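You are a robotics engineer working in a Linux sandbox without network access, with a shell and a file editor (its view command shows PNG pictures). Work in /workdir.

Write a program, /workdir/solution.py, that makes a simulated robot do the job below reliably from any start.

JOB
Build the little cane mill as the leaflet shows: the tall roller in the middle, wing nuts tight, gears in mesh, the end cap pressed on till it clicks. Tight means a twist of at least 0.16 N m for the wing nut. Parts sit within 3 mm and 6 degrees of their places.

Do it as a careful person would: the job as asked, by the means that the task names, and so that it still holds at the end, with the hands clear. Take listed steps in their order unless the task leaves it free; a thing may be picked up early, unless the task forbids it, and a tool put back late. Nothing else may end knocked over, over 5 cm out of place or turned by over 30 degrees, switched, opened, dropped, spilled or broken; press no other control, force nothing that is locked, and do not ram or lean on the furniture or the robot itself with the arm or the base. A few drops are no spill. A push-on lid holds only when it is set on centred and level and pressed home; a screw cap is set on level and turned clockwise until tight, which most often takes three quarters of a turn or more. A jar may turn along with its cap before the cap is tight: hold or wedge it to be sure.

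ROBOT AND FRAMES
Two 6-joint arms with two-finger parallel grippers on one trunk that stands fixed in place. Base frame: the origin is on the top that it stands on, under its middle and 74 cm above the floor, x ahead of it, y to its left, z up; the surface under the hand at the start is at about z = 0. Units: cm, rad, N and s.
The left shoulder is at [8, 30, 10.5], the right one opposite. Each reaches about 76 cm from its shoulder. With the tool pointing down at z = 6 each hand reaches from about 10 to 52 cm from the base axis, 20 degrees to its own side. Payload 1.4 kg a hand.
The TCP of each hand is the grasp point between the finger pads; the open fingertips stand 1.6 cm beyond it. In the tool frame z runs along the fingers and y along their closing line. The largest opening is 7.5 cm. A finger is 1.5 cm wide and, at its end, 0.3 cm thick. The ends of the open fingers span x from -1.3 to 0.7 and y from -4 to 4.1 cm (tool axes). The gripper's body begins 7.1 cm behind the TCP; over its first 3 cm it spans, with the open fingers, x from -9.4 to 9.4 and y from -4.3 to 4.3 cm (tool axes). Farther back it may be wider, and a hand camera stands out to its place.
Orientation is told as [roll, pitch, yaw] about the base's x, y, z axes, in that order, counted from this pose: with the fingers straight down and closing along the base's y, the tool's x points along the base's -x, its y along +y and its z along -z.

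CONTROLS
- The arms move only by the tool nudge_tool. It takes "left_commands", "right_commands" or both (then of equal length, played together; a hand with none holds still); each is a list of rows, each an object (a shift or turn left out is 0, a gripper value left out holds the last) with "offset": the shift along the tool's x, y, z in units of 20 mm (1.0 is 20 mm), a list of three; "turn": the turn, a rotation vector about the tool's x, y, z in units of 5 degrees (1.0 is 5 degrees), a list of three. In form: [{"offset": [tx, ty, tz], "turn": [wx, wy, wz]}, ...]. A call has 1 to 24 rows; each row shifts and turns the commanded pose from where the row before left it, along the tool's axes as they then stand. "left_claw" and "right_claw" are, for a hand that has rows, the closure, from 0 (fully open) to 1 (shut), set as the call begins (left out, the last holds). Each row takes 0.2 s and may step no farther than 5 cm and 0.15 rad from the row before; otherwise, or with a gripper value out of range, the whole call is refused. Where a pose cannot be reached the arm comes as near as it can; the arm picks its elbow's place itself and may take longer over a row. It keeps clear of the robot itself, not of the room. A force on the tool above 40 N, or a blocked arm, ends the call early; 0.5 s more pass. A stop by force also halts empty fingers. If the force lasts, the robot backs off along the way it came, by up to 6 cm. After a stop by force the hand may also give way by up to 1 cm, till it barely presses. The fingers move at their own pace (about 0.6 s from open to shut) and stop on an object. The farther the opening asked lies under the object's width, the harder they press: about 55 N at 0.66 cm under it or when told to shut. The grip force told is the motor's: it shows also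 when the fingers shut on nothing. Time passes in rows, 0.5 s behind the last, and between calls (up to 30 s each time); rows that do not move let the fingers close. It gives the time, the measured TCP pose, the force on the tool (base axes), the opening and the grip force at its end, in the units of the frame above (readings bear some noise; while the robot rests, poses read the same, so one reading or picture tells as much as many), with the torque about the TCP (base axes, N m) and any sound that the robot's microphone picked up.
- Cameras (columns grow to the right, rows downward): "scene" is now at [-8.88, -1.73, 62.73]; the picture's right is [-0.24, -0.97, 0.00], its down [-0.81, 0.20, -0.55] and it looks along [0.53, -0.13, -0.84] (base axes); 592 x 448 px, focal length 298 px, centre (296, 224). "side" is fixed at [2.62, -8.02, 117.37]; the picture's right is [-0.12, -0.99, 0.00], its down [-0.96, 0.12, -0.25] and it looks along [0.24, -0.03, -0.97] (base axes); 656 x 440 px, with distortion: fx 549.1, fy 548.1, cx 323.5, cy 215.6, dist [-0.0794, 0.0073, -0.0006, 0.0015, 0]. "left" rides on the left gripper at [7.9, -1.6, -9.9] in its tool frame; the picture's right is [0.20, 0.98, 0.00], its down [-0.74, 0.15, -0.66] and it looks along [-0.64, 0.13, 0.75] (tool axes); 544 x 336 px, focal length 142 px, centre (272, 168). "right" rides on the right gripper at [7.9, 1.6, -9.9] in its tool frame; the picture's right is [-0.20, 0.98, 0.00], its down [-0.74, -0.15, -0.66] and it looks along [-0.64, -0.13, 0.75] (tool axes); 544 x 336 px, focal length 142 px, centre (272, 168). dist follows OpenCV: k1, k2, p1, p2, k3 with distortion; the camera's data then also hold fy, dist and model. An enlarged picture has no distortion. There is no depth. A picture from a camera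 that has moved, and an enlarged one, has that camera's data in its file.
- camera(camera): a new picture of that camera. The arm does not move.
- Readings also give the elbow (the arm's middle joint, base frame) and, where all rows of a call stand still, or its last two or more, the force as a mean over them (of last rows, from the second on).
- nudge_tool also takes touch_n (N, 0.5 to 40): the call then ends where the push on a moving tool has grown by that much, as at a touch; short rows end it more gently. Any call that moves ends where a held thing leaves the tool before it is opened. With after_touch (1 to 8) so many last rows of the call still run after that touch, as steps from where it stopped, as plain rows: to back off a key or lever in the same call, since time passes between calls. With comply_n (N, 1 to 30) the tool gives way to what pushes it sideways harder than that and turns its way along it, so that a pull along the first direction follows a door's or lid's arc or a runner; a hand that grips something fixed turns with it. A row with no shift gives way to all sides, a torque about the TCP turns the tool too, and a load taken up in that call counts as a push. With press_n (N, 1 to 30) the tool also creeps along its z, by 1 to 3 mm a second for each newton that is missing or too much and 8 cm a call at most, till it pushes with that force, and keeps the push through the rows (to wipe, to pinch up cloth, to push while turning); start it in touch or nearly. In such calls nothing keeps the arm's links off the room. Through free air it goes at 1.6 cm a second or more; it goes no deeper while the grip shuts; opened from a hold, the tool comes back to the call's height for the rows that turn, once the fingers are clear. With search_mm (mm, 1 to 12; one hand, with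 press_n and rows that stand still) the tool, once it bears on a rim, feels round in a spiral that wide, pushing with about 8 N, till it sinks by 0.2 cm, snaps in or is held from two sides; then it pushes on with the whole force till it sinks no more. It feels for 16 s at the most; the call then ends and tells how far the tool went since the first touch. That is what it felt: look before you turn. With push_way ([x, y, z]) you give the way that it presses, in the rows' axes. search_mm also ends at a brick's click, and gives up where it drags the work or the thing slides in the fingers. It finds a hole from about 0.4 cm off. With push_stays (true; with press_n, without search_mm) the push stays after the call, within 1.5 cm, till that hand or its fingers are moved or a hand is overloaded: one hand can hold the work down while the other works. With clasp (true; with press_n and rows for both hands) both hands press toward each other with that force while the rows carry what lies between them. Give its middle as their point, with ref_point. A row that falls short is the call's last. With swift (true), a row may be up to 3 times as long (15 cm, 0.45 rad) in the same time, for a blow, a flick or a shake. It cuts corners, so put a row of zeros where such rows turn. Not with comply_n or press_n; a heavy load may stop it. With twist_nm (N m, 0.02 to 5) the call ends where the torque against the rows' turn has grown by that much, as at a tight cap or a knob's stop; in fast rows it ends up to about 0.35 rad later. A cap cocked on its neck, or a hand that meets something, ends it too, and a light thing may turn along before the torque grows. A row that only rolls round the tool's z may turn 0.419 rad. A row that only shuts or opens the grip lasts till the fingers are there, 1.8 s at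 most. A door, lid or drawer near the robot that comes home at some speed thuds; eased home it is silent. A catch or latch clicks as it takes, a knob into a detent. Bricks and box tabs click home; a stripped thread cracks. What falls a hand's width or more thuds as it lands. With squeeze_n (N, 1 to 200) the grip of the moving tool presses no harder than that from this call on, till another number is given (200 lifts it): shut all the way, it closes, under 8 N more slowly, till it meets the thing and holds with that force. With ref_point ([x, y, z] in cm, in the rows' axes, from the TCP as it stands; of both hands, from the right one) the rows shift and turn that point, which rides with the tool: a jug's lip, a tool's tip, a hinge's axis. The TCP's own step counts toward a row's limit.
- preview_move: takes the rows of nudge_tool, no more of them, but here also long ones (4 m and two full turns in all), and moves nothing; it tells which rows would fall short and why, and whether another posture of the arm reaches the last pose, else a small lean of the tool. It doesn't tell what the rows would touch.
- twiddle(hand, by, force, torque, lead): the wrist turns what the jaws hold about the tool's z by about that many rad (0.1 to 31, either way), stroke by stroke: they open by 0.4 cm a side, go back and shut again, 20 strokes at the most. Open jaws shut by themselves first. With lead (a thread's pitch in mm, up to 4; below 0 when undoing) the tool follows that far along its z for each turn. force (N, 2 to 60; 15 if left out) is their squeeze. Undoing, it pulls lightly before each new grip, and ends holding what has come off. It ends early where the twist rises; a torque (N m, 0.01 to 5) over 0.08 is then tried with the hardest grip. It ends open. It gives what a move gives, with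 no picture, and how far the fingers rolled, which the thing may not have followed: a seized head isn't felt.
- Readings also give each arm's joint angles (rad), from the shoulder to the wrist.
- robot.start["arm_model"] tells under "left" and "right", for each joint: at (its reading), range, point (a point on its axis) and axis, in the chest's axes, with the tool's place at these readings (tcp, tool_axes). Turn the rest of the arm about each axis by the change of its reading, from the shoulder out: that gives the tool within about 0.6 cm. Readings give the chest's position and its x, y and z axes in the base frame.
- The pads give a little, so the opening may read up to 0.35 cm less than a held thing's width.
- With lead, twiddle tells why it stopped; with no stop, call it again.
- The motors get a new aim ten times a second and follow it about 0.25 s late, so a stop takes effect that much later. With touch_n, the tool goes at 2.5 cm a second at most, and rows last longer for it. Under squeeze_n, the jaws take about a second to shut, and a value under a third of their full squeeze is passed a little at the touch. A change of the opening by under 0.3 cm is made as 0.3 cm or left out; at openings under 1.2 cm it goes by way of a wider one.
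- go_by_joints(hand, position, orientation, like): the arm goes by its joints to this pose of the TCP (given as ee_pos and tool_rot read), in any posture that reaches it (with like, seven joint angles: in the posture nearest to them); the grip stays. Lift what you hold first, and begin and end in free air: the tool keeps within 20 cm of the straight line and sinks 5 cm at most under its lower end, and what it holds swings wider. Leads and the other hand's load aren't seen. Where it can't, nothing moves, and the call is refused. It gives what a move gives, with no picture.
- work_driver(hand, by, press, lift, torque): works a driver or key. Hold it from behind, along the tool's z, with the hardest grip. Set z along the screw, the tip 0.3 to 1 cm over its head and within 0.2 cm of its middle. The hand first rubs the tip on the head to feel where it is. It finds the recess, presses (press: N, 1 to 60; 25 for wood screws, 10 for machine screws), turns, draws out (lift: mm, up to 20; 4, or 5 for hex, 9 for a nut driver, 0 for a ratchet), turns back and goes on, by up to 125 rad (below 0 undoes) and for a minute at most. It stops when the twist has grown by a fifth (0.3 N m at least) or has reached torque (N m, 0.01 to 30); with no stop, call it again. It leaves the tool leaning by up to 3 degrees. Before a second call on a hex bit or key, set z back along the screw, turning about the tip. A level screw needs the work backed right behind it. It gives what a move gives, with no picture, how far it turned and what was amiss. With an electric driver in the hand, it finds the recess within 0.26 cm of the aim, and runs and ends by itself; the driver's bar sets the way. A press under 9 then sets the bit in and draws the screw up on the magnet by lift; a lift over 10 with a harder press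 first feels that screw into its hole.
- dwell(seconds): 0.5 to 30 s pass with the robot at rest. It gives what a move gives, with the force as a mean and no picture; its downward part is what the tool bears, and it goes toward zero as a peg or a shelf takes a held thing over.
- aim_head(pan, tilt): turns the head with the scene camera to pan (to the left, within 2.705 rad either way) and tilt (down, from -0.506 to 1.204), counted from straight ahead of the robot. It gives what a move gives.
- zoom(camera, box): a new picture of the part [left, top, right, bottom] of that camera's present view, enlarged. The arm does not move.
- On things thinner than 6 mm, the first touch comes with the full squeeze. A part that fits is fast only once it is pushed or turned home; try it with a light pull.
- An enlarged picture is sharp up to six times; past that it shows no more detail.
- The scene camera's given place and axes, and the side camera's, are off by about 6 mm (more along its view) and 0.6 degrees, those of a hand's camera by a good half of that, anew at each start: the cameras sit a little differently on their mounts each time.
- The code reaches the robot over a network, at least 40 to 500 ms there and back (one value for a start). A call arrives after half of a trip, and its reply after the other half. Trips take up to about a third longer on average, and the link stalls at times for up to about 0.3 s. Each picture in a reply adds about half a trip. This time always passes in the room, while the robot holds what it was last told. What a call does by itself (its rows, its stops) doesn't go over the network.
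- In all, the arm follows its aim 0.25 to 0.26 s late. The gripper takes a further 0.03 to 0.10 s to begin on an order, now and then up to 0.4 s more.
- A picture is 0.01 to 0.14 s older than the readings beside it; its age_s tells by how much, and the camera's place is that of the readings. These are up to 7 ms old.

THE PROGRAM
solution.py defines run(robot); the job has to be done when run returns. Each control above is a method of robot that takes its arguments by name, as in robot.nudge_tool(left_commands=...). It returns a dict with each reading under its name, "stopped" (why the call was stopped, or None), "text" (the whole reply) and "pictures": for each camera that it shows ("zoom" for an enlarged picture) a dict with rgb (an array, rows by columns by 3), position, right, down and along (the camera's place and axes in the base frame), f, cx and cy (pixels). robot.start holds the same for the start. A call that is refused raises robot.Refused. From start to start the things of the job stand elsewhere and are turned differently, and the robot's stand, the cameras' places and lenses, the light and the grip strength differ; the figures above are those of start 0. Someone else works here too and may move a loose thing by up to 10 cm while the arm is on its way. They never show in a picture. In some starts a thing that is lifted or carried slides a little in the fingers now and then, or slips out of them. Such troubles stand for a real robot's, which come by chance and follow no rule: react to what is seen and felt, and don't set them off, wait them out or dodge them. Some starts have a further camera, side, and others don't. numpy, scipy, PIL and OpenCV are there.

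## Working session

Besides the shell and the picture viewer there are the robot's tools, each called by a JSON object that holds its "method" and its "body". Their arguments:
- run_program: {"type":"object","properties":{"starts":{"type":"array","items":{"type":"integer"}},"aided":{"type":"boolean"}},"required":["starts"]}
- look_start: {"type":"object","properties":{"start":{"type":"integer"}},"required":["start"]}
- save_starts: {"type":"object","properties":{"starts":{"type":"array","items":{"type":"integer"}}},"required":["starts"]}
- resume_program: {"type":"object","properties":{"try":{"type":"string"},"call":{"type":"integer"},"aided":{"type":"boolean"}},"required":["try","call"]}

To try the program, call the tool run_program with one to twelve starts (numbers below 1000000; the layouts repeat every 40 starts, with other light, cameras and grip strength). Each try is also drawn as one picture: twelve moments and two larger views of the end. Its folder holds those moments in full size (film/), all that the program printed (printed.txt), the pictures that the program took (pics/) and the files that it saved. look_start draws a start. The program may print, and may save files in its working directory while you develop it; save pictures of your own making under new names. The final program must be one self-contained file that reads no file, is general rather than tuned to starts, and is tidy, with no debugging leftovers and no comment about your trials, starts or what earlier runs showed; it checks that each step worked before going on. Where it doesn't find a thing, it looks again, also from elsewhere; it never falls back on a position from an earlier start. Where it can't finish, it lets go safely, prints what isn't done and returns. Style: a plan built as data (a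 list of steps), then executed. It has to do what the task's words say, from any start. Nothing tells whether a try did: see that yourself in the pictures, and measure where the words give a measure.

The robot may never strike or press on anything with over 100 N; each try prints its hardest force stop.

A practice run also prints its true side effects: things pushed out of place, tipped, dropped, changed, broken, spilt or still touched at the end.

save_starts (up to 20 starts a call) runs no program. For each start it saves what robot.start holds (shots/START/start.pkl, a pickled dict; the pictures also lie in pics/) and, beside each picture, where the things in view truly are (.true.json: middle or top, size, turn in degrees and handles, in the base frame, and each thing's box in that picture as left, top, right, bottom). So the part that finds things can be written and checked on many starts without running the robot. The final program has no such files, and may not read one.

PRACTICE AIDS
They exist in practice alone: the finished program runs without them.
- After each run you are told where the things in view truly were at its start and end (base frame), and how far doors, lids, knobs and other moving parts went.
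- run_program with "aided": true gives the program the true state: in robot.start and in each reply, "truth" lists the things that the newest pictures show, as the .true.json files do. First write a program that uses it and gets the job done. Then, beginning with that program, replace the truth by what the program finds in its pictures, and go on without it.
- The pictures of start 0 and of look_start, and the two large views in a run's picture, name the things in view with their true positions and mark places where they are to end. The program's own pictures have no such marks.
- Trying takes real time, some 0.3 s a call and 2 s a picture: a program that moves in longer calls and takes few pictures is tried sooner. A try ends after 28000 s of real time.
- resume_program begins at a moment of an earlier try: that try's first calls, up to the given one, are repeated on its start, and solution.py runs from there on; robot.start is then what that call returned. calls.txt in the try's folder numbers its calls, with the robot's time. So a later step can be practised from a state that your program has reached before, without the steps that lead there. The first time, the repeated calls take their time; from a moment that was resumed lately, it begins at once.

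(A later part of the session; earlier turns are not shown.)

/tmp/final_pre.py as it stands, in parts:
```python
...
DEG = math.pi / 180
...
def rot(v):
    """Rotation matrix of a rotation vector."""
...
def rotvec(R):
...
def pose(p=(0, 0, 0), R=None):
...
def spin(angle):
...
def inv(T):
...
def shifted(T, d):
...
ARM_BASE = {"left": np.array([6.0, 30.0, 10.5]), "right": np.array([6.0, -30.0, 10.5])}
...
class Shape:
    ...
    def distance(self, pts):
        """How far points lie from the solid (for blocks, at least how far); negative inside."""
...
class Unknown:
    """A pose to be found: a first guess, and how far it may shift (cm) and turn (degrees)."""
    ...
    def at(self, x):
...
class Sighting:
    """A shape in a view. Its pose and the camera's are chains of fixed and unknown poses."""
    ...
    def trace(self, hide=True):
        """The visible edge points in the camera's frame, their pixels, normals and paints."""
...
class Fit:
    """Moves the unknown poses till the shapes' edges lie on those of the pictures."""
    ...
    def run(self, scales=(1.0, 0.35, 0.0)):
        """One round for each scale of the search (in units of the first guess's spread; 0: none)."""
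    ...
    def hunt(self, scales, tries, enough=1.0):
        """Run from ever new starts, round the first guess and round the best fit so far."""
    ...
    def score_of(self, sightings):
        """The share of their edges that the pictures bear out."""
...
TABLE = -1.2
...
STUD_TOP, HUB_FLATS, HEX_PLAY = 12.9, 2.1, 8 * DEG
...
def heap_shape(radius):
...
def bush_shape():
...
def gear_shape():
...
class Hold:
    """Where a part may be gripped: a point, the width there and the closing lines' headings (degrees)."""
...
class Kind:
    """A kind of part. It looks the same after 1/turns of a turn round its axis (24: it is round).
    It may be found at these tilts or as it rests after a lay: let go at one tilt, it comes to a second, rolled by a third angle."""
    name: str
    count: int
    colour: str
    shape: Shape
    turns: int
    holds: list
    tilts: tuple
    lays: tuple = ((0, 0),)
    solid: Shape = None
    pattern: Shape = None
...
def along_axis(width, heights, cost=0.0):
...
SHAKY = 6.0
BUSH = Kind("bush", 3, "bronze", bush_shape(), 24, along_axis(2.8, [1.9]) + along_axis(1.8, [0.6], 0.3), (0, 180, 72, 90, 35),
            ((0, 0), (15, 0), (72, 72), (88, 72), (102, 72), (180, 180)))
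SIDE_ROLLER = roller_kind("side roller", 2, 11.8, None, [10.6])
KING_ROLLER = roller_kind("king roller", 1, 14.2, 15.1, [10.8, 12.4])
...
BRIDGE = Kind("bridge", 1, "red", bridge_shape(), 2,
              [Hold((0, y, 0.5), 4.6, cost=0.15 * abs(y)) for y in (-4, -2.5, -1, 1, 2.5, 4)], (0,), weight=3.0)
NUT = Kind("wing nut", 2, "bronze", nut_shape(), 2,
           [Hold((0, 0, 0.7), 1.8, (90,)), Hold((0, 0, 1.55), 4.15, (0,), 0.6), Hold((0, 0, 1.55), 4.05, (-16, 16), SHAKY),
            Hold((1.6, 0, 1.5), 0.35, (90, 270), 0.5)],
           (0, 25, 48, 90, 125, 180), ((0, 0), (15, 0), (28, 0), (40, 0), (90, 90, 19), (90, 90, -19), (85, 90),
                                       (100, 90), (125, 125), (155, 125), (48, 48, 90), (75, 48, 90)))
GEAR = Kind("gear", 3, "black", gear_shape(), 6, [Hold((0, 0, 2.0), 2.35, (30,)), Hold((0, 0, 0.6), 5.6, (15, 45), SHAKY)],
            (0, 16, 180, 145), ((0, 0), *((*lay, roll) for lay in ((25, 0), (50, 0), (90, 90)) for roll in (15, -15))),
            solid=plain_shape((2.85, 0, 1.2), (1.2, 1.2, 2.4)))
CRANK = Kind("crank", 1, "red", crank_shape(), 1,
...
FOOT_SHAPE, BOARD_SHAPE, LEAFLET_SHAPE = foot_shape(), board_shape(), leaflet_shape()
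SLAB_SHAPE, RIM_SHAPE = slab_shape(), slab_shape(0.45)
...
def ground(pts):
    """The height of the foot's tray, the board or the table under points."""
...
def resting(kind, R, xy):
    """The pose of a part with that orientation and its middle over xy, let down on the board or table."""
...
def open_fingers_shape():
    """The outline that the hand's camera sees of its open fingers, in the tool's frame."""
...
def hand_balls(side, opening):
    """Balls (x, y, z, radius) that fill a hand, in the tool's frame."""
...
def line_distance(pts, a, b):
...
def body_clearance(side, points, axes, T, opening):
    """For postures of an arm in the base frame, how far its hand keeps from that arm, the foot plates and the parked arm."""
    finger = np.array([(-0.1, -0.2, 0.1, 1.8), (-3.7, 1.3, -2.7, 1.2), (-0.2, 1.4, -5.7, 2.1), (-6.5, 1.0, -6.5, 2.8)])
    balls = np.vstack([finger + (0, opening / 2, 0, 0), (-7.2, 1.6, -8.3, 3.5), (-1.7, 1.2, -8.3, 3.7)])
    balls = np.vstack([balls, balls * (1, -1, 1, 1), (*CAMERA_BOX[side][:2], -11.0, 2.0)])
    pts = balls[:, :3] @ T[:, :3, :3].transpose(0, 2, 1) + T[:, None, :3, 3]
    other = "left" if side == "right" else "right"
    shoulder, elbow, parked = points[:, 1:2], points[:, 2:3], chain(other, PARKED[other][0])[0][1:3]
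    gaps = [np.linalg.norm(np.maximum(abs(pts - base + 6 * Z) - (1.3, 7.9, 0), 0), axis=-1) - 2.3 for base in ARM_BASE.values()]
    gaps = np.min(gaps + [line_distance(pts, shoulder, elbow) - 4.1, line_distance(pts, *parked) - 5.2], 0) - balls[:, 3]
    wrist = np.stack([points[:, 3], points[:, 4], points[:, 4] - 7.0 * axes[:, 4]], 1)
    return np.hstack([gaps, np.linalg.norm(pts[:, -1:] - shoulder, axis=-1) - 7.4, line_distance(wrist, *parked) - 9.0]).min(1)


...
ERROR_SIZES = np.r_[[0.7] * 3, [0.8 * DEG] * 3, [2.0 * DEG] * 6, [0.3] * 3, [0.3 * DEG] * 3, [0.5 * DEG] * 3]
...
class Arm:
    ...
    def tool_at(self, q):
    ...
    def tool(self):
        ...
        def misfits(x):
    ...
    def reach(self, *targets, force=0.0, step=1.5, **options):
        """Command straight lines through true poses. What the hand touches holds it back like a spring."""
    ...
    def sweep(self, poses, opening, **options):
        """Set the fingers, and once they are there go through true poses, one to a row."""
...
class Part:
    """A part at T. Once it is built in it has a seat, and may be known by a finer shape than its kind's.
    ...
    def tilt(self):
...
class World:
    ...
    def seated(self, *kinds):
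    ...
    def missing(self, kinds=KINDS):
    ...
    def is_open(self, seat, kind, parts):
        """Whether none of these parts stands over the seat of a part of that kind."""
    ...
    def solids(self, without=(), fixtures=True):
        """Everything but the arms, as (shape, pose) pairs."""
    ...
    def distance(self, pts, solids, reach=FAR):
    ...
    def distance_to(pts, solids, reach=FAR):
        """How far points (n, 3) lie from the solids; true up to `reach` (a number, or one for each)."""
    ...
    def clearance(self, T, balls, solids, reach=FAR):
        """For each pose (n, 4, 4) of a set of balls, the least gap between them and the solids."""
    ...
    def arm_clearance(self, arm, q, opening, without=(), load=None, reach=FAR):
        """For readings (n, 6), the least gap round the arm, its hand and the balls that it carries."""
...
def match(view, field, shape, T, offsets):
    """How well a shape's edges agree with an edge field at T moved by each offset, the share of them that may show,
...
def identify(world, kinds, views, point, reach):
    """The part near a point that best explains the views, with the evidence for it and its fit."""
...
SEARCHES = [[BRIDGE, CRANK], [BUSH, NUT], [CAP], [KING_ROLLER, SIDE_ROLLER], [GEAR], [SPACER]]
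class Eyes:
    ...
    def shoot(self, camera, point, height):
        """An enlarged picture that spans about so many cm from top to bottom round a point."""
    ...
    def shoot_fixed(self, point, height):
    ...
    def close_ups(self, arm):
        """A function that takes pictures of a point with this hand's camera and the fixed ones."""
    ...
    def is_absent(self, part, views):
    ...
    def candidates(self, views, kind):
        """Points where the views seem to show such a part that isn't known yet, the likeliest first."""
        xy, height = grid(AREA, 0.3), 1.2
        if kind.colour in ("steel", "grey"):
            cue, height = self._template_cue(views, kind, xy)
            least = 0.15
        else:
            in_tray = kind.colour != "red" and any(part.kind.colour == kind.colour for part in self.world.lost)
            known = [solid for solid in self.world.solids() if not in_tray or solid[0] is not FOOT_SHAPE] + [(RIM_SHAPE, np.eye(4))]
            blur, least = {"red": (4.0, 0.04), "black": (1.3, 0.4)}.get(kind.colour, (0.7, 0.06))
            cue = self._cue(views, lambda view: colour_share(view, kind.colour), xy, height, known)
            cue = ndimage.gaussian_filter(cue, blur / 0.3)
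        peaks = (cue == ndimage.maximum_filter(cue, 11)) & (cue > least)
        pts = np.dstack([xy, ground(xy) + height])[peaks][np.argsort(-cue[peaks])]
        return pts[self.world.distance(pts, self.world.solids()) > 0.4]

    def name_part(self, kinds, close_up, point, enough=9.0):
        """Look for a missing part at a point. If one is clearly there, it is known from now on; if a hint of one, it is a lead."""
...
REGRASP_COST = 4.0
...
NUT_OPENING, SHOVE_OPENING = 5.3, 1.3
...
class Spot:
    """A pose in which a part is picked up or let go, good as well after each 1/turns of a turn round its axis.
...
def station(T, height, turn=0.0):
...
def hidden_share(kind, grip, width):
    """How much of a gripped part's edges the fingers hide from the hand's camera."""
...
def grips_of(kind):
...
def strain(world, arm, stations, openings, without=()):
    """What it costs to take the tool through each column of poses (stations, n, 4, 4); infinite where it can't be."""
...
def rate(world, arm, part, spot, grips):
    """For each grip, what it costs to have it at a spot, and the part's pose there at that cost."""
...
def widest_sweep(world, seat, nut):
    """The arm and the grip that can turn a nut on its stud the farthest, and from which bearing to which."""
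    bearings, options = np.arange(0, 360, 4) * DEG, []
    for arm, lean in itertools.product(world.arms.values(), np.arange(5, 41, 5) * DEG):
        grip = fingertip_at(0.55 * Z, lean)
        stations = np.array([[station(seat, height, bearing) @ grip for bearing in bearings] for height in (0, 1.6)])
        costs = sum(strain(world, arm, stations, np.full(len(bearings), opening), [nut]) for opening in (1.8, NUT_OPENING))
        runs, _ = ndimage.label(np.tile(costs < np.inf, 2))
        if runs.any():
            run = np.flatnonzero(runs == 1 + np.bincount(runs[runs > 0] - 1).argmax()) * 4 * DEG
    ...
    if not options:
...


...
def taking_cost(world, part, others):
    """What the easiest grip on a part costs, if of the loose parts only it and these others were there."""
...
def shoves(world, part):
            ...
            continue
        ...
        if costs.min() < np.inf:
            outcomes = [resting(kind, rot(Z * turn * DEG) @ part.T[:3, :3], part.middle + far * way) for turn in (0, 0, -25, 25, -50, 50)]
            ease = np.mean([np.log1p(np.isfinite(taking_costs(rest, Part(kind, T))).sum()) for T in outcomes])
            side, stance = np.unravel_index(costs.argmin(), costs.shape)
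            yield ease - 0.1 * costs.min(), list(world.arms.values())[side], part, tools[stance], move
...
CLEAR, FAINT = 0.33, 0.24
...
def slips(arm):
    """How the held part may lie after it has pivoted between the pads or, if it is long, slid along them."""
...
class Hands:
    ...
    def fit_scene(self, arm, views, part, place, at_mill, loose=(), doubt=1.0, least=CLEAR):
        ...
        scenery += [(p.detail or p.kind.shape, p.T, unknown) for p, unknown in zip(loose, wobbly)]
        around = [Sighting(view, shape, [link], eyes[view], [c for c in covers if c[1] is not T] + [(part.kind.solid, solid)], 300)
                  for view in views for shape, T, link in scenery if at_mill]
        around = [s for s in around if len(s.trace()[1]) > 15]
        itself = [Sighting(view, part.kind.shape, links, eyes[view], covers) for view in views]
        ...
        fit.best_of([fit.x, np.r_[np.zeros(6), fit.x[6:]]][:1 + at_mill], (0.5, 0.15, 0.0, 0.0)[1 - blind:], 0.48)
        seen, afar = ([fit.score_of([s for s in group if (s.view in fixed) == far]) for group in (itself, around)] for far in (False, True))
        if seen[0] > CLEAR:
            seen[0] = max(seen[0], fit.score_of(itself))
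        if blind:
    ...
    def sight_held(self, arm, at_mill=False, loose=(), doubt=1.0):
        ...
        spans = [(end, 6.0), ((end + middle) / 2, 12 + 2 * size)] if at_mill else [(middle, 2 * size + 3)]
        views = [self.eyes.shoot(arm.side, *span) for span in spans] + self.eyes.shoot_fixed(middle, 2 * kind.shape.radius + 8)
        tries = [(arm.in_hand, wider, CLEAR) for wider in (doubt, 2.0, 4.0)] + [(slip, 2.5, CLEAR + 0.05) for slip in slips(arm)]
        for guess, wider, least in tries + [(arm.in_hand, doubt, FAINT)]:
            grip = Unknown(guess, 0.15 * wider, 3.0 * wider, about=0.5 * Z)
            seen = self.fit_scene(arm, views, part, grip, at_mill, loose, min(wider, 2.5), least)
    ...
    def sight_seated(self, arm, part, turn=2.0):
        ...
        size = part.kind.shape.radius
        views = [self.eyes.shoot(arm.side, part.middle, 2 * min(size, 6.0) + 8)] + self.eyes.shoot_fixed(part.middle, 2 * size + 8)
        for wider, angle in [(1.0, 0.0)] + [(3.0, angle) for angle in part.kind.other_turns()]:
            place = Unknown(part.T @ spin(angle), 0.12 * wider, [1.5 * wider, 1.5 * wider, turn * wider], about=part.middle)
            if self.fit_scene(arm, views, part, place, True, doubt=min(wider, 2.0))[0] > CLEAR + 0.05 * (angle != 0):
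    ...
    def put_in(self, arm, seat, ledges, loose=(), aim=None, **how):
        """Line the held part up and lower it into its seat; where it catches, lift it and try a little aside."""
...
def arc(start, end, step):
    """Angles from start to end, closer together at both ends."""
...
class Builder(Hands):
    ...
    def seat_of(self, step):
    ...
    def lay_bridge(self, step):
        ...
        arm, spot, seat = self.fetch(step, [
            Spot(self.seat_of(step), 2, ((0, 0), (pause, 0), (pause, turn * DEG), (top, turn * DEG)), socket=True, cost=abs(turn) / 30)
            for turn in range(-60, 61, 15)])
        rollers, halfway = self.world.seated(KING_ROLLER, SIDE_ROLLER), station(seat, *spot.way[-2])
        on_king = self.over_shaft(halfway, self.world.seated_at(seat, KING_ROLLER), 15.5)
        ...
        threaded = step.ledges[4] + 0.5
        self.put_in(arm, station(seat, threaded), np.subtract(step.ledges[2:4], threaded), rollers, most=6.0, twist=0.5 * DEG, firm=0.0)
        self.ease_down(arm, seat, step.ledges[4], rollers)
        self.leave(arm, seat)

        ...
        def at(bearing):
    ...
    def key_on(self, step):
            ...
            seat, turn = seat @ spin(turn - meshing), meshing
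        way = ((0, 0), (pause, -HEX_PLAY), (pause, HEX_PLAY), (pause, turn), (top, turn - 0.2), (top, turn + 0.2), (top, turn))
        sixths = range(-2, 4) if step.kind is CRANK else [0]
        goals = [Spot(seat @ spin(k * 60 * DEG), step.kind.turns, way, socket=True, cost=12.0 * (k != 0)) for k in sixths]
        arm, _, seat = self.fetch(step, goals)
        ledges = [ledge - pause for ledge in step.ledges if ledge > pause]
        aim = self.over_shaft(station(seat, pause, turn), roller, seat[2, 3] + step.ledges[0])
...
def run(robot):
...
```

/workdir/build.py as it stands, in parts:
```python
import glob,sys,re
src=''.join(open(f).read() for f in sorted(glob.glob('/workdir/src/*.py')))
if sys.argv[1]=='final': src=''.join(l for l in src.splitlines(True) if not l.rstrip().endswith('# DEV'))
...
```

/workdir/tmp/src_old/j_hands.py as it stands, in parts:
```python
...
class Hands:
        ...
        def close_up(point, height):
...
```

```bash
cd /workdir && cat > tmp/wrap.py <<'E'
import glob
R = {}
def r(key, text): R[key] = text.strip('\n') + '\n'
r('d:195', '''
    It may be found at these tilts or as it rests after a lay: let go at one tilt, it comes to a second, rolled by a
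    third angle."""''')
r('d:237', '''
BUSH = Kind("bush", 3, "bronze", bush_shape(), 24, along_axis(2.8, [1.9]) + along_axis(1.8, [0.6], 0.3),
            (0, 180, 72, 90, 35), ((0, 0), (15, 0), (72, 72), (88, 72), (102, 72), (180, 180)))''')
R['d:238'] = ''
r('d:245', '''
           [Hold((0, 0, 0.7), 1.8, (90,)), Hold((0, 0, 1.55), 4.15, (0,), 0.6),
            Hold((0, 0, 1.55), 4.05, (-16, 16), SHAKY), Hold((1.6, 0, 1.5), 0.35, (90, 270), 0.5)],''')
R['d:246'] = ''
r('d:249', '''
GEAR = Kind("gear", 3, "black", gear_shape(), 6,
            [Hold((0, 0, 2.0), 2.35, (30,)), Hold((0, 0, 0.6), 5.6, (15, 45), SHAKY)],''')
r('e:80', '''
    """For an arm's postures in the base frame, how far its hand keeps from it, the foot plates and the parked arm."""''')
r('e:87', '''
    gaps = [np.linalg.norm(np.maximum(abs(pts - base + 6 * Z) - (1.3, 7.9, 0), 0), axis=-1) - 2.3
            for base in ARM_BASE.values()]''')
r('e:88', '''
    gaps += [line_distance(pts, shoulder, elbow) - 4.1, line_distance(pts, *parked) - 5.2]''')
r('e:90', '''
    camera = np.linalg.norm(pts[:, -1:] - shoulder, axis=-1) - 7.4
    return np.hstack([np.min(gaps, 0) - balls[:, 3], camera, line_distance(wrist, *parked) - 9.0]).min(1)''')
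r('e:197', '''
        """How far the hand keeps from the robot itself: truly, and by the readings, which its own guard goes by."""''')
r('e:245', '''
        best = optimize.least_squares(softened, self.errors / ERROR_SIZES, max_nfev=15).x
        return np.sqrt((misfits(best) ** 2).mean(1))''')
r('f:78', '''
            apart = all(np.linalg.norm(part.middle - p.middle) > 1.5 for p in self.parts + leads)
            if apart and part.kind in self.missing(kinds):''')
r('f:174', '''
            heights = arm.tool_at(vias)[:, 2, 3].clip(0, 35)
            gains = 25 * self.arm_clearance(arm, vias, opening, load=load) + 10 * spread * heights''')
r('g:85', '''
    weights[:, 0, 0], weights[:, 1, 0] = normals[:, 0] ** 2 - normals[:, 1] ** 2, 2 * normals.prod(1)
    weights[:, 2, 1] = 1''')
r('g:105', '''
    """The poses near a point at which a part's edges agree with the views: the best few, and the best at each tilt."""''')
r('g:238', '''
            mill = Unknown(world.mill, [doubt, doubt, 0.01], [0.01, 0.01, 4 * doubt])''')
r('g:239', '''
            sightings = [Sighting(view, FOOT_SHAPE, [mill], covers=world.solids(fixtures=False)) for view in views]
            fit = Fit(sightings, [mill]).run((1.0, 0.5, 0.2, 0.0, 0.0))''')
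r('g:248', '''
        """See whether the foot has shifted. Returns the topmost parts in it that don't show where they should."""''')
r('g:255', '''
        topmost = [part for part in world.seated() if world.is_open(part.seat, part.kind, world.parts)]
        return [part for part in topmost if self.is_absent(part, views)]''')
r('g:269', '''
            sightings = [Sighting(view, shape, [place], [eye], covers, pitch=1.0) for view, eye in zip(views, cameras)]
            fit = Fit(sightings, [place] + cameras).run((1.0, 0.3, 0.0, 0.0))''')
R['g:270'] = ''
r('g:285', '''
        middles = [np.array([x, y, 2.0]) for x in (-10.0, 14.0) for y in (37, -35, 1)]
        return [view for middle in middles for view in self.shoot_fixed(middle, 48.0)]''')
r('g:293', '''
            sightings = [Sighting(view, LEAFLET_SHAPE, [stand]) for view in views]
            fit = Fit(sightings, [stand]).run((1.0, 0.5, 0.2, 0.05, 0.0))''')
r('g:303', '''
                heap = heap_shape(0.5 + 0.5 * math.sqrt(len(patch) / math.pi))
                self.world.bystanders.append((heap, pose((*centre, TABLE))))''')
r('g:333', '''
                matches = [match(view, field, kind.pattern, T, offsets)[:2] for view, field in pairs]
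                agreement, share = np.transpose(matches, (1, 0, 2))''')
r('g:350', '''
            known = [solid for solid in self.world.solids() if not in_tray or solid[0] is not FOOT_SHAPE]
            known.append((RIM_SHAPE, np.eye(4)))''')
r('g:359', '''
        """Look for a missing part at a point. One that is clearly there is known from now on; a hint is a lead."""''')
r('g:361', '''
        views = close_up(point, 2 * size + 6)
        worth, fit, part = identify(self.world, self.world.missing(kinds), views, point, 1.2 + 0.25 * size)''')
r('h:50', '''
        leans = range(-175, 180, 5) if kind.turns < 24 else range(-170, 181, 10)
        for bearing, lean in itertools.product(hold.headings, leans):''')
r('h:56', '''
                    unseen = max(hidden_share(kind, G, hold.width) - 0.5, 0)
                    found.append((G, hold.width, hold.cost + cost + 4.0 * unseen))''')
r('h:94', '''
    fiddly = spot.socket * (2.5 * (1 + up[:, 2]) + 5.0 * (looking_away + shaky))
    costs = costs + 1.5 * up[:, 1] ** 2 + 0.5 * (1 + up[:, 2]) + fiddly''')
r('h:111', '''
        costs = sum(strain(world, arm, stations, np.full(len(bearings), opening), [nut])
                    for opening in (1.8, NUT_OPENING))''')
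r('h:116', '''
            merit = min(np.ptp(run), 184 * DEG) + 0.2 * spare - 0.5 * lean
            options.append((merit, arm, grip, run[-1] - spare, run[0] + spare))''')
r('h:153', '''
            uneven = np.ptp(ground(skin[low])) > 0 or skin[:, 2].min() > ground(xy) + 0.05
            if uneven or World.distance_to(skin, solids).min() < 0.9:''')
r('h:155', '''
            cost = 0.04 * abs(let_go - rest) + 0.5 * (rest % 180 > 0)
            spot = Spot(T, kind.turns if on_end or kind.turns < 24 else 2, cost=cost)''')
r('h:180', '''
            tools = poses @ np.tile(self.grips.poses, (2, 1, 1))
            turn = np.trace(tools[:, :3, :3] @ tool[:3, :3].T, axis1=1, axis2=2)''')
r('h:219', '''
    spot = Spot(part.T, part.kind.turns)
    return np.concatenate([rate(world, arm, part, spot, grips_of(part.kind))[0] for arm in world.arms.values()])''')
r('h:237', '''
            afterwards = taking_cost(world, part, kept + [Part(other.kind, spot.rest.T)])
            spot.cost += REGRASP_COST * (spot.rest.T[2, 2] < 0.9) + 2 * afterwards''')
r('h:243', '''
    """Fingertip pushes that slide a part, as (how easy it may then be to grip, arm, part, tool's start, move)."""''')
r('h:251', '''
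        track = np.linspace(skin, skin + way * (far + 0.5), 8)
        gaps = [world.distance(at + 0.3 * Z, rest.solids() + world.stand).min() for at in track]''')
R['h:256'] = '''        pushing = np.array([pose(move * share) @ tools for share in (0.33, 0.67, 1)])
        costs = np.array([strain(world, arm, np.array([tools, pose(3 * Z) @ tools]), openings)
'''
r('h:257', '''
                          + strain(rest, arm, pushing, openings) for arm in world.arms.values()])''')
R['h:258'] = ''
r('h:260', '''
            outcomes = [resting(kind, rot(Z * turn * DEG) @ part.T[:3, :3], part.middle + far * way)
                        for turn in (0, 0, -25, 25, -50, 50)]''')
r('j:15', '''
    slides = [far * way for far in (1.5, 2.5, 3.5, 4.5) for way in ways if far < shape.half.max()]
    return [shifted(arm.in_hand, slide) for slide in slides] + pivots''')
r('j:49', '''
        """Set the empty fingers; where they might touch something meanwhile, first go toward the parking place."""''')
r('j:51', '''
            openings = np.linspace(arm.opening, opening, 4)
            return np.min([self.world.arm_clearance(arm, q, between) for between in openings], 0)''')
r('j:84', '''
        parts = [(p.detail or p.kind.shape, p.T) for p in self.world.seated() if p not in without]
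        return [(FOOT_SHAPE, self.world.mill)] + parts''')
r('j:88', '''
        low, high = [-2.2, -0.6, 0.6, -0.3, -0.8, -1.7], [2.2, 1.3, 2.4, 1.4, 0.8, 1.7]
        q = np.random.default_rng(2).uniform(low, high, (45000, 6))''')
r('j:123', '''
                group = next(group for group in SEARCHES if lead.kind in group)
                eyes.name_part(group, eyes.close_ups(arm), lead.middle)''')
r('j:136', '''
        marks = (FOOT_SHAPE, self.world.mill), (BOARD_SHAPE, np.eye(4))
        fit = Fit([Sighting(view, shape, [T], [camera], covers) for shape, T in marks], [camera])
        fit.hunt((1.0, 0.5, 0.2, 0.05, 0.0, 0.0), round(3 + 6 * spread))''')
R['j:137'] = ''
r('j:155', '''
        fingers = Sighting(view, open_fingers_shape(), [np.eye(4)], [mount])
        fit = Fit([fingers], [mount]).hunt((1.0, 0.4, 0.1, 0.0, 0.0), 12)''')
r('j:183', '''
        """Look at a part from over it, and put right its pose and the hand's. Returns whether it lies as thought."""''')
r('j:186', '''
        near = self.eyes.shoot(arm.side, part.middle, size)
        far = self.eyes.shoot_fixed(part.middle, 2 * kind.shape.radius + 4)''')
r('j:220', '''
        around = [Sighting(view, shape, [link], eyes[view],
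                           [cover for cover in covers if cover[1] is not T] + [(part.kind.solid, solid)], 300)''')
r('j:230', '''
        seen, afar = ([fit.score_of([s for s in group if (s.view in fixed) == far]) for group in (itself, around)]
                      for far in (False, True))''')
r('j:252', '''
        views = [self.eyes.shoot(arm.side, *span) for span in spans]
        views += self.eyes.shoot_fixed(middle, 2 * kind.shape.radius + 8)''')
r('j:253', '''
        tries = [(arm.in_hand, wider, CLEAR) for wider in (doubt, 2.0, 4.0)]
        tries += [(slip, 2.5, CLEAR + 0.05) for slip in slips(arm)]''')
r('j:266', '''
        views = [self.eyes.shoot(arm.side, part.middle, 2 * min(size, 6.0) + 8)]
        views += self.eyes.shoot_fixed(part.middle, 2 * size + 8)''')
r('j:268', '''
            turns = [1.5 * wider, 1.5 * wider, turn * wider]
            place = Unknown(part.T @ spin(angle), 0.12 * wider, turns, about=part.middle)''')
r('j:298', '''
            over_ground = self.world.clearance(T[None], hand_balls(arm.side, opening), [])[0]
            arm.reach(shifted(T, -Z * (over_ground + 0.15)), step=0.3)''')
r('j:387', '''
            true = (tilt < min(1.5 * DEG, allowed / kind.shape.half[:2].max())
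                    and turn < (allowed / 12 if kind is BRIDGE else 3 * DEG))''')
r('j:404', '''
            to_ledges = [max(height - ledge + 0.35, 0.5) for ledge in ledges if height > ledge - 0.2]
            stride = 0.15 if force else min([1.2] + to_ledges)''')
r('j:406', '''
            wiggle = force and twist and height > 0.3
            turns = np.array([1, -1, 0]) * twist * min(4 * force / most, 3) if wiggle else (0,)''')
r('j:435', '''
            way = [shifted(seat, Z * height + aside) @ inv(arm.in_hand) for height, aside in zip(heights, asides)]
            arm.reach(*way, step=0.6)''')
r('k:26', '''
        """Get a part for the step into a hand, gripped so that it can go to one of the goals, and bring it there."""''')
r('k:91', '''
            Spot(self.seat_of(step), 2, ((0, 0), (pause, 0), (pause, turn * DEG), (top, turn * DEG)),
                 socket=True, cost=abs(turn) / 30)''')
r('k:97', '''
        self.put_in(arm, station(seat, threaded), np.subtract(step.ledges[2:4], threaded), rollers,
                    most=6.0, twist=0.5 * DEG, firm=0.0)''')
r('k:135', '''
            turning = [at(bearing) for bearing in arc(start, last, 0.3 if height > 0.1 else 0.16)]
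            reply = arm.sweep(turning, 0.0, swift=True, twist_nm=0.25)''')
r('k:173', '''
        way = ((0, 0), (pause, -HEX_PLAY), (pause, HEX_PLAY), (pause, turn),
               (top, turn - 0.2), (top, turn + 0.2), (top, turn))''')
r('k:175', '''
        goals = [Spot(seat @ spin(k * 60 * DEG), step.kind.turns, way, socket=True, cost=12.0 * (k != 0))
                 for k in sixths]''')
r('k:182', '''
        angles = (*arc(turn, beyond, 0.1), beyond / 2, 0.0)
        arm.reach(*[station(seat, pause + 0.1, angle) @ inv(arm.in_hand) for angle in angles])''')
r('k:217', '''
            narrow = not arm.held and arm.opening < NUT_OPENING - 0.5
            if narrow and self.world.arm_clearance(arm, arm.q[None], NUT_OPENING)[0] > 0:''')
r('k:257', '''
            views = self.eyes.close_ups(arm)(seat[:3, 3], 2 * step.kind.shape.radius + 8)
            turn = rotvec(inv(seat) @ lost[-1].T)[2]''')
for f in sorted(glob.glob('/tmp/src_060pre/*.py')):
    name = f.split('/')[-1]
    L = open(f).readlines()
    open('/workdir/src/' + name, 'w').write(''.join(R.pop(f'{name[0]}:{i}', l) for i, l in enumerate(L, 1)))
print(R)
E
python3 tmp/wrap.py && python3 build.py final && awk 'length>120{print NR": "$0}' solution.py; diff /tmp/final_pre.py solution.py | cut -c1-170
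```

```text
{}
2958 lines
unused: ['finger_shape', 'run'] ['__post_init__']
803c803,804
<     It may be found at these tilts or as it rests after a lay: let go at one tilt, it comes to a second, rolled by a third angle."""
---
>     It may be found at these tilts or as it rests after a lay: let go at one tilt, it comes to a second, rolled by a
>     third angle."""
845,846c846,847
< BUSH = Kind("bush", 3, "bronze", bush_shape(), 24, along_axis(2.8, [1.9]) + along_axis(1.8, [0.6], 0.3), (0, 180, 72, 90, 35),
<             ((0, 0), (15, 0), (72, 72), (88, 72), (102, 72), (180, 180)))
---
> BUSH = Kind("bush", 3, "bronze", bush_shape(), 24, along_axis(2.8, [1.9]) + along_axis(1.8, [0.6], 0.3),
>             (0, 180, 72, 90, 35), ((0, 0), (15, 0), (72, 72), (88, 72), (102, 72), (180, 180)))
853,854c854,855
<            [Hold((0, 0, 0.7), 1.8, (90,)), Hold((0, 0, 1.55), 4.15, (0,), 0.6), Hold((0, 0, 1.55), 4.05, (-16, 16), SHAKY),
<             Hold((1.6, 0, 1.5), 0.35, (90, 270), 0.5)],
---
>            [Hold((0, 0, 0.7), 1.8, (90,)), Hold((0, 0, 1.55), 4.15, (0,), 0.6),
>             Hold((0, 0, 1.55), 4.05, (-16, 16), SHAKY), Hold((1.6, 0, 1.5), 0.35, (90, 270), 0.5)],
857c858,859
< GEAR = Kind("gear", 3, "black", gear_shape(), 6, [Hold((0, 0, 2.0), 2.35, (30,)), Hold((0, 0, 0.6), 5.6, (15, 45), SHAKY)],
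---
> GEAR = Kind("gear", 3, "black", gear_shape(), 6,
>             [Hold((0, 0, 2.0), 2.35, (30,)), Hold((0, 0, 0.6), 5.6, (15, 45), SHAKY)],
972c974
<     """For postures of an arm in the base frame, how far its hand keeps from that arm, the foot plates and the parked arm."""
---
>     """For an arm's postures in the base frame, how far its hand keeps from it, the foot plates and the parked arm."""
979,980c981,983
<     gaps = [np.linalg.norm(np.maximum(abs(pts - base + 6 * Z) - (1.3, 7.9, 0), 0), axis=-1) - 2.3 for base in ARM_BASE.values()]
<     gaps = np.min(gaps + [line_distance(pts, shoulder, elbow) - 4.1, line_distance(pts, *parked) - 5.2], 0) - balls[:, 3]
---
>     gaps = [np.linalg.norm(np.maximum(abs(pts - base + 6 * Z) - (1.3, 7.9, 0), 0), axis=-1) - 2.3
>             for base in ARM_BASE.values()]
>     gaps += [line_distance(pts, shoulder, elbow) - 4.1, line_distance(pts, *parked) - 5.2]
982c985,986
<     return np.hstack([gaps, np.linalg.norm(pts[:, -1:] - shoulder, axis=-1) - 7.4, line_distance(wrist, *parked) - 9.0]).min(1)
---
>     camera = np.linalg.norm(pts[:, -1:] - shoulder, axis=-1) - 7.4
>     return np.hstack([np.min(gaps, 0) - balls[:, 3], camera, line_distance(wrist, *parked) - 9.0]).min(1)
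1089c1093
<         """How far the hand keeps from the robot itself: truly, and by the readings, which the robot's own guard goes by."""
---
>         """How far the hand keeps from the robot itself: truly, and by the readings, which its own guard goes by."""
1137c1141,1142
<         return np.sqrt((misfits(optimize.least_squares(softened, self.errors / ERROR_SIZES, max_nfev=15).x) ** 2).mean(1))
---
>         best = optimize.least_squares(softened, self.errors / ERROR_SIZES, max_nfev=15).x
>         return np.sqrt((misfits(best) ** 2).mean(1))
1297c1302,1303
<             if part.kind in self.missing(kinds) and all(np.linalg.norm(part.middle - p.middle) > 1.5 for p in self.parts + leads):
---
>             apart = all(np.linalg.norm(part.middle - p.middle) > 1.5 for p in self.parts + leads)
>             if apart and part.kind in self.missing(kinds):
1393c1399,1400
<             gains = 25 * self.arm_clearance(arm, vias, opening, load=load) + 10 * spread * arm.tool_at(vias)[:, 2, 3].clip(0, 35)
---
>             heights = arm.tool_at(vias)[:, 2, 3].clip(0, 35)
>             gains = 25 * self.arm_clearance(arm, vias, opening, load=load) + 10 * spread * heights
1503c1510,1511
<     weights[:, 0, 0], weights[:, 1, 0], weights[:, 2, 1] = normals[:, 0] ** 2 - normals[:, 1] ** 2, 2 * normals.prod(1), 1
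---
>     weights[:, 0, 0], weights[:, 1, 0] = normals[:, 0] ** 2 - normals[:, 1] ** 2, 2 * normals.prod(1)
>     weights[:, 2, 1] = 1
1523c1531
<     """The poses near a point at which a part's edges best agree with the views: the best few, and the best at each tilt."""
---
>     """The poses near a point at which a part's edges agree with the views: the best few, and the best at each tilt."""
1655,1656c1663,1665
<             mill, covers = Unknown(world.mill, [doubt, doubt, 0.01], [0.01, 0.01, 4 * doubt]), world.solids(fixtures=False)
<             fit = Fit([Sighting(view, FOOT_SHAPE, [mill], covers=covers) for view in views], [mill]).run((1.0, 0.5, 0.2, 0.0, 0.0))
---
>             mill = Unknown(world.mill, [doubt, doubt, 0.01], [0.01, 0.01, 4 * doubt])
>             sightings = [Sighting(view, FOOT_SHAPE, [mill], covers=world.solids(fixtures=False)) for view in views]
>             fit = Fit(sightings, [mill]).run((1.0, 0.5, 0.2, 0.0, 0.0))
1664c1673
<         """See whether the foot has shifted on the board. Returns the topmost parts in it that don't show where they should."""
---
>         """See whether the foot has shifted. Returns the topmost parts in it that don't show where they should."""
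1671c1680,1681
<         return [part for part in world.seated() if world.is_open(part.seat, part.kind, world.parts) and self.is_absent(part, views)]
---
>         topmost = [part for part in world.seated() if world.is_open(part.seat, part.kind, world.parts)]
>         return [part for part in topmost if self.is_absent(part, views)]
1684,1685c1694,1695
<             fit = Fit([Sighting(view, shape, [place], [camera], covers, pitch=1.0) for view, camera in zip(views, cameras)],
<                       [place] + cameras).run((1.0, 0.3, 0.0, 0.0))
---
>             sightings = [Sighting(view, shape, [place], [eye], covers, pitch=1.0) for view, eye in zip(views, cameras)]
>             fit = Fit(sightings, [place] + cameras).run((1.0, 0.3, 0.0, 0.0))
1698c1708,1709
<         return [view for x in (-10.0, 14.0) for y in (37, -35, 1) for view in self.shoot_fixed(np.array([x, y, 2.0]), 48.0)]
---
>         middles = [np.array([x, y, 2.0]) for x in (-10.0, 14.0) for y in (37, -35, 1)]
>         return [view for middle in middles for view in self.shoot_fixed(middle, 48.0)]
1706c1717,1718
<             fit = Fit([Sighting(view, LEAFLET_SHAPE, [stand]) for view in views], [stand]).run((1.0, 0.5, 0.2, 0.05, 0.0))
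---
>             sightings = [Sighting(view, LEAFLET_SHAPE, [stand]) for view in views]
>             fit = Fit(sightings, [stand]).run((1.0, 0.5, 0.2, 0.05, 0.0))
1716c1728,1729
<                 self.world.bystanders.append((heap_shape(0.5 + 0.5 * math.sqrt(len(patch) / math.pi)), pose((*centre, TABLE))))
---
>                 heap = heap_shape(0.5 + 0.5 * math.sqrt(len(patch) / math.pi))
>                 self.world.bystanders.append((heap, pose((*centre, TABLE))))
1746c1759,1760
<                 agreement, share = np.transpose([match(view, field, kind.pattern, T, offsets)[:2] for view, field in pairs], (1, 0, 2))
---
>                 matches = [match(view, field, kind.pattern, T, offsets)[:2] for view, field in pairs]
>                 agreement, share = np.transpose(matches, (1, 0, 2))
1763c1777,1778
<             known = [solid for solid in self.world.solids() if not in_tray or solid[0] is not FOOT_SHAPE] + [(RIM_SHAPE, np.eye(4))]
---
>             known = [solid for solid in self.world.solids() if not in_tray or solid[0] is not FOOT_SHAPE]
>             known.append((RIM_SHAPE, np.eye(4)))
1772c1787
<         """Look for a missing part at a point. If one is clearly there, it is known from now on; if a hint of one, it is a lead."""
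---
>         """Look for a missing part at a point. One that is clearly there is known from now on; a hint is a lead."""
1774c1789,1790
<         worth, fit, part = identify(self.world, self.world.missing(kinds), close_up(point, 2 * size + 6), point, 1.2 + 0.25 * size)
---
>         views = close_up(point, 2 * size + 6)
>         worth, fit, part = identify(self.world, self.world.missing(kinds), views, point, 1.2 + 0.25 * size)
1871c1887,1888
<         for bearing, lean in itertools.product(hold.headings, range(-175, 180, 5) if kind.turns < 24 else range(-170, 181, 10)):
---
>         leans = range(-175, 180, 5) if kind.turns < 24 else range(-170, 181, 10)
>         for bearing, lean in itertools.product(hold.headings, leans):
1877c1894,1895
<                     found.append((G, hold.width, hold.cost + cost + 4.0 * max(hidden_share(kind, G, hold.width) - 0.5, 0)))
---
>                     unseen = max(hidden_share(kind, G, hold.width) - 0.5, 0)
>                     found.append((G, hold.width, hold.cost + cost + 4.0 * unseen))
1915c1933,1934
<     costs = costs + 1.5 * up[:, 1] ** 2 + 0.5 * (1 + up[:, 2]) + spot.socket * (2.5 * (1 + up[:, 2]) + 5.0 * (looking_away + shaky))
---
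>     fiddly = spot.socket * (2.5 * (1 + up[:, 2]) + 5.0 * (looking_away + shaky))
>     costs = costs + 1.5 * up[:, 1] ** 2 + 0.5 * (1 + up[:, 2]) + fiddly
1932c1951,1952
<         costs = sum(strain(world, arm, stations, np.full(len(bearings), opening), [nut]) for opening in (1.8, NUT_OPENING))
---
>         costs = sum(strain(world, arm, stations, np.full(len(bearings), opening), [nut])
>                     for opening in (1.8, NUT_OPENING))
1937c1957,1958
<             options.append((min(np.ptp(run), 184 * DEG) + 0.2 * spare - 0.5 * lean, arm, grip, run[-1] - spare, run[0] + spare))
---
>             merit = min(np.ptp(run), 184 * DEG) + 0.2 * spare - 0.5 * lean
>             options.append((merit, arm, grip, run[-1] - spare, run[0] + spare))
1974c1995,1996
<             if np.ptp(ground(skin[low])) > 0 or skin[:, 2].min() > ground(xy) + 0.05 or World.distance_to(skin, solids).min() < 0.9:
---
>             uneven = np.ptp(ground(skin[low])) > 0 or skin[:, 2].min() > ground(xy) + 0.05
>             if uneven or World.distance_to(skin, solids).min() < 0.9:
1976c1998,1999
<             spot = Spot(T, kind.turns if on_end or kind.turns < 24 else 2, cost=0.04 * abs(let_go - rest) + 0.5 * (rest % 180 > 0))
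---
>             cost = 0.04 * abs(let_go - rest) + 0.5 * (rest % 180 > 0)
>             spot = Spot(T, kind.turns if on_end or kind.turns < 24 else 2, cost=cost)
2001c2024,2025
<             turn = np.trace((poses @ np.tile(self.grips.poses, (2, 1, 1)))[:, :3, :3] @ tool[:3, :3].T, axis1=1, axis2=2)
---
>             tools = poses @ np.tile(self.grips.poses, (2, 1, 1))
>             turn = np.trace(tools[:, :3, :3] @ tool[:3, :3].T, axis1=1, axis2=2)
2040c2064,2065
<     return np.concatenate([rate(world, arm, part, Spot(part.T, part.kind.turns), grips_of(part.kind))[0] for arm in world.arms.values()])
---
>     spot = Spot(part.T, part.kind.turns)
>     return np.concatenate([rate(world, arm, part, spot, grips_of(part.kind))[0] for arm in world.arms.values()])
2058c2083,2084
<             spot.cost += REGRASP_COST * (spot.rest.T[2, 2] < 0.9) + 2 * taking_cost(world, part, kept + [Part(other.kind, spot.rest.T)])
---
>             afterwards = taking_cost(world, part, kept + [Part(other.kind, spot.rest.T)])
>             spot.cost += REGRASP_COST * (spot.rest.T[2, 2] < 0.9) + 2 * afterwards
2064c2090
<     """Pushes with the fingertips that slide a part, as (how easy it may then be to grip, arm, part, tool's start, move)."""
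---
>     """Fingertip pushes that slide a part, as (how easy it may then be to grip, arm, part, tool's start, move)."""
2072c2098,2099
<         gaps = [world.distance(at + 0.3 * Z, rest.solids() + world.stand).min() for at in np.linspace(skin, skin + way * (far + 0.5), 8)]
---
>         track = np.linspace(skin, skin + way * (far + 0.5), 8)
>         gaps = [world.distance(at + 0.3 * Z, rest.solids() + world.stand).min() for at in track]
2076a2104
>         pushing = np.array([pose(move * share) @ tools for share in (0.33, 0.67, 1)])
2078,2079c2106
<                           + strain(rest, arm, np.array([pose(move * share) @ tools for share in (0.33, 0.67, 1)]), openings)
<                           for arm in world.arms.values()])
---
>                           + strain(rest, arm, pushing, openings) for arm in world.arms.values()])
2081c2108,2109
<             outcomes = [resting(kind, rot(Z * turn * DEG) @ part.T[:3, :3], part.middle + far * way) for turn in (0, 0, -25, 25, -50, 50)]
---
>             outcomes = [resting(kind, rot(Z * turn * DEG) @ part.T[:3, :3], part.middle + far * way)
>                         for turn in (0, 0, -25, 25, -50, 50)]
2153c2181,2182
<     return [shifted(arm.in_hand, far * way) for far in (1.5, 2.5, 3.5, 4.5) for way in ways if far < shape.half.max()] + pivots
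---
>     slides = [far * way for far in (1.5, 2.5, 3.5, 4.5) for way in ways if far < shape.half.max()]
>     return [shifted(arm.in_hand, slide) for slide in slides] + pivots
2187c2216
<         """Set the empty fingers; where they might touch something meanwhile, first go part of the way to the parking place."""
---
>         """Set the empty fingers; where they might touch something meanwhile, first go toward the parking place."""
2189c2218,2219
<             return np.min([self.world.arm_clearance(arm, q, between) for between in np.linspace(arm.opening, opening, 4)], 0)
---
>             openings = np.linspace(arm.opening, opening, 4)
>             return np.min([self.world.arm_clearance(arm, q, between) for between in openings], 0)
2222c2252,2253
<         return [(FOOT_SHAPE, self.world.mill)] + [(p.detail or p.kind.shape, p.T) for p in self.world.seated() if p not in without]
---
>         parts = [(p.detail or p.kind.shape, p.T) for p in self.world.seated() if p not in without]
>         return [(FOOT_SHAPE, self.world.mill)] + parts
2226c2257,2258
<         q = np.random.default_rng(2).uniform([-2.2, -0.6, 0.6, -0.3, -0.8, -1.7], [2.2, 1.3, 2.4, 1.4, 0.8, 1.7], (45000, 6))
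---
>         low, high = [-2.2, -0.6, 0.6, -0.3, -0.8, -1.7], [2.2, 1.3, 2.4, 1.4, 0.8, 1.7]
>         q = np.random.default_rng(2).uniform(low, high, (45000, 6))
2261c2293,2294
<                 eyes.name_part(next(group for group in SEARCHES if lead.kind in group), eyes.close_ups(arm), lead.middle)
---
>                 group = next(group for group in SEARCHES if lead.kind in group)
>                 eyes.name_part(group, eyes.close_ups(arm), lead.middle)
2274,2275c2307,2309
<         fit = Fit([Sighting(view, shape, [T], [camera], covers) for shape, T in ((FOOT_SHAPE, self.world.mill), (BOARD_SHAPE, np.eye(4)))],
<                   [camera]).hunt((1.0, 0.5, 0.2, 0.05, 0.0, 0.0), round(3 + 6 * spread))
---
>         marks = (FOOT_SHAPE, self.world.mill), (BOARD_SHAPE, np.eye(4))
>         fit = Fit([Sighting(view, shape, [T], [camera], covers) for shape, T in marks], [camera])
>         fit.hunt((1.0, 0.5, 0.2, 0.05, 0.0, 0.0), round(3 + 6 * spread))
2290c2324,2325
<         fit = Fit([Sighting(view, open_fingers_shape(), [np.eye(4)], [mount])], [mount]).hunt((1.0, 0.4, 0.1, 0.0, 0.0), 12)
---
>         fingers = Sighting(view, open_fingers_shape(), [np.eye(4)], [mount])
>         fit = Fit([fingers], [mount]).hunt((1.0, 0.4, 0.1, 0.0, 0.0), 12)
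2316c2351
<         """Look at a part from over it, and put right both its pose and the hand's. Returns whether it lies as was thought."""
---
>         """Look at a part from over it, and put right its pose and the hand's. Returns whether it lies as thought."""
2319c2354,2355
<         near, far = self.eyes.shoot(arm.side, part.middle, size), self.eyes.shoot_fixed(part.middle, 2 * kind.shape.radius + 4)
---
>         near = self.eyes.shoot(arm.side, part.middle, size)
>         far = self.eyes.shoot_fixed(part.middle, 2 * kind.shape.radius + 4)
2351c2387,2388
<         around = [Sighting(view, shape, [link], eyes[view], [c for c in covers if c[1] is not T] + [(part.kind.solid, solid)], 300)
---
>         around = [Sighting(view, shape, [link], eyes[view],
>                            [cover for cover in covers if cover[1] is not T] + [(part.kind.solid, solid)], 300)
2361c2398,2399
<         seen, afar = ([fit.score_of([s for s in group if (s.view in fixed) == far]) for group in (itself, around)] for far in (False, True))
---
>         seen, afar = ([fit.score_of([s for s in group if (s.view in fixed) == far]) for group in (itself, around)]
>                       for far in (False, True))
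2381,2382c2419,2422
<         views = [self.eyes.shoot(arm.side, *span) for span in spans] + self.eyes.shoot_fixed(middle, 2 * kind.shape.radius + 8)
<         tries = [(arm.in_hand, wider, CLEAR) for wider in (doubt, 2.0, 4.0)] + [(slip, 2.5, CLEAR + 0.05) for slip in slips(arm)]
---
>         views = [self.eyes.shoot(arm.side, *span) for span in spans]
>         views += self.eyes.shoot_fixed(middle, 2 * kind.shape.radius + 8)
>         tries = [(arm.in_hand, wider, CLEAR) for wider in (doubt, 2.0, 4.0)]
>         tries += [(slip, 2.5, CLEAR + 0.05) for slip in slips(arm)]
2395c2435,2436
<         views = [self.eyes.shoot(arm.side, part.middle, 2 * min(size, 6.0) + 8)] + self.eyes.shoot_fixed(part.middle, 2 * size + 8)
---
>         views = [self.eyes.shoot(arm.side, part.middle, 2 * min(size, 6.0) + 8)]
>         views += self.eyes.shoot_fixed(part.middle, 2 * size + 8)
2397c2438,2439
<             place = Unknown(part.T @ spin(angle), 0.12 * wider, [1.5 * wider, 1.5 * wider, turn * wider], about=part.middle)
---
>             turns = [1.5 * wider, 1.5 * wider, turn * wider]
>             place = Unknown(part.T @ spin(angle), 0.12 * wider, turns, about=part.middle)
2427c2469,2470
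<             arm.reach(shifted(T, -Z * (self.world.clearance(T[None], hand_balls(arm.side, opening), [])[0] + 0.15)), step=0.3)
---
>             over_ground = self.world.clearance(T[None], hand_balls(arm.side, opening), [])[0]
>             arm.reach(shifted(T, -Z * (over_ground + 0.15)), step=0.3)
2510c2553,2554
<             true = tilt < min(1.5 * DEG, allowed / kind.shape.half[:2].max()) and turn < (allowed / 12 if kind is BRIDGE else 3 * DEG)
---
>             true = (tilt < min(1.5 * DEG, allowed / kind.shape.half[:2].max())
>                     and turn < (allowed / 12 if kind is BRIDGE else 3 * DEG))
2527c2571,2572
<             stride = 0.15 if force else min([1.2] + [max(height - ledge + 0.35, 0.5) for ledge in ledges if height > ledge - 0.2])
---
>             to_ledges = [max(height - ledge + 0.35, 0.5) for ledge in ledges if height > ledge - 0.2]
>             stride = 0.15 if force else min([1.2] + to_ledges)
2529c2574,2575
<             turns = np.array([1, -1, 0]) * twist * min(4 * force / most, 3) if force and twist and height > 0.3 else (0,)
---
>             wiggle = force and twist and height > 0.3
>             turns = np.array([1, -1, 0]) * twist * min(4 * force / most, 3) if wiggle else (0,)
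2556c2602,2603
<             arm.reach(*[shifted(seat, Z * height + aside) @ inv(arm.in_hand) for height, aside in zip(heights, asides)], step=0.6)
---
>             way = [shifted(seat, Z * height + aside) @ inv(arm.in_hand) for height, aside in zip(heights, asides)]
>             arm.reach(*way, step=0.6)
2611c2658
<         """Get a part for the step into a hand, gripped so that it can go to one of the goals, and bring it over that."""
---
>         """Get a part for the step into a hand, gripped so that it can go to one of the goals, and bring it there."""
2672c2719,2720
<             Spot(self.seat_of(step), 2, ((0, 0), (pause, 0), (pause, turn * DEG), (top, turn * DEG)), socket=True, cost=abs(turn) / 30)
---
>             Spot(self.seat_of(step), 2, ((0, 0), (pause, 0), (pause, turn * DEG), (top, turn * DEG)),
>                  socket=True, cost=abs(turn) / 30)
2678c2726,2727
<         self.put_in(arm, station(seat, threaded), np.subtract(step.ledges[2:4], threaded), rollers, most=6.0, twist=0.5 * DEG, firm=0.0)
---
>         self.put_in(arm, station(seat, threaded), np.subtract(step.ledges[2:4], threaded), rollers,
>                     most=6.0, twist=0.5 * DEG, firm=0.0)
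2716c2765,2766
<             reply = arm.sweep([at(bearing) for bearing in arc(start, last, 0.3 if height > 0.1 else 0.16)], 0.0, swift=True, twist_nm=0.25)
---
>             turning = [at(bearing) for bearing in arc(start, last, 0.3 if height > 0.1 else 0.16)]
>             reply = arm.sweep(turning, 0.0, swift=True, twist_nm=0.25)
2751c2801,2802
<         way = ((0, 0), (pause, -HEX_PLAY), (pause, HEX_PLAY), (pause, turn), (top, turn - 0.2), (top, turn + 0.2), (top, turn))
---
>         way = ((0, 0), (pause, -HEX_PLAY), (pause, HEX_PLAY), (pause, turn),
>                (top, turn - 0.2), (top, turn + 0.2), (top, turn))
2753c2804,2805
<         goals = [Spot(seat @ spin(k * 60 * DEG), step.kind.turns, way, socket=True, cost=12.0 * (k != 0)) for k in sixths]
---
>         goals = [Spot(seat @ spin(k * 60 * DEG), step.kind.turns, way, socket=True, cost=12.0 * (k != 0))
>                  for k in sixths]
2760c2812,2813
<         arm.reach(*[station(seat, pause + 0.1, angle) @ inv(arm.in_hand) for angle in (*arc(turn, beyond, 0.1), beyond / 2, 0.0)])
---
>         angles = (*arc(turn, beyond, 0.1), beyond / 2, 0.0)
>         arm.reach(*[station(seat, pause + 0.1, angle) @ inv(arm.in_hand) for angle in angles])
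2794c2847,2848
<             if not arm.held and arm.opening < NUT_OPENING - 0.5 and self.world.arm_clearance(arm, arm.q[None], NUT_OPENING)[0] > 0:
---
>             narrow = not arm.held and arm.opening < NUT_OPENING - 0.5
>             if narrow and self.world.arm_clearance(arm, arm.q[None], NUT_OPENING)[0] > 0:
2834c2888,2889
<             views, turn = self.eyes.close_ups(arm)(seat[:3, 3], 2 * step.kind.shape.radius + 8), rotvec(inv(seat) @ lost[-1].T)[2]
---
>             views = self.eyes.close_ups(arm)(seat[:3, 3], 2 * step.kind.shape.radius + 8)
>             turn = rotvec(inv(seat) @ lost[-1].T)[2]
```

```bash
cd /workdir && cp solution.py /tmp/final_060.py && cp -r src /tmp/src_060
```

```text
(no output)
```

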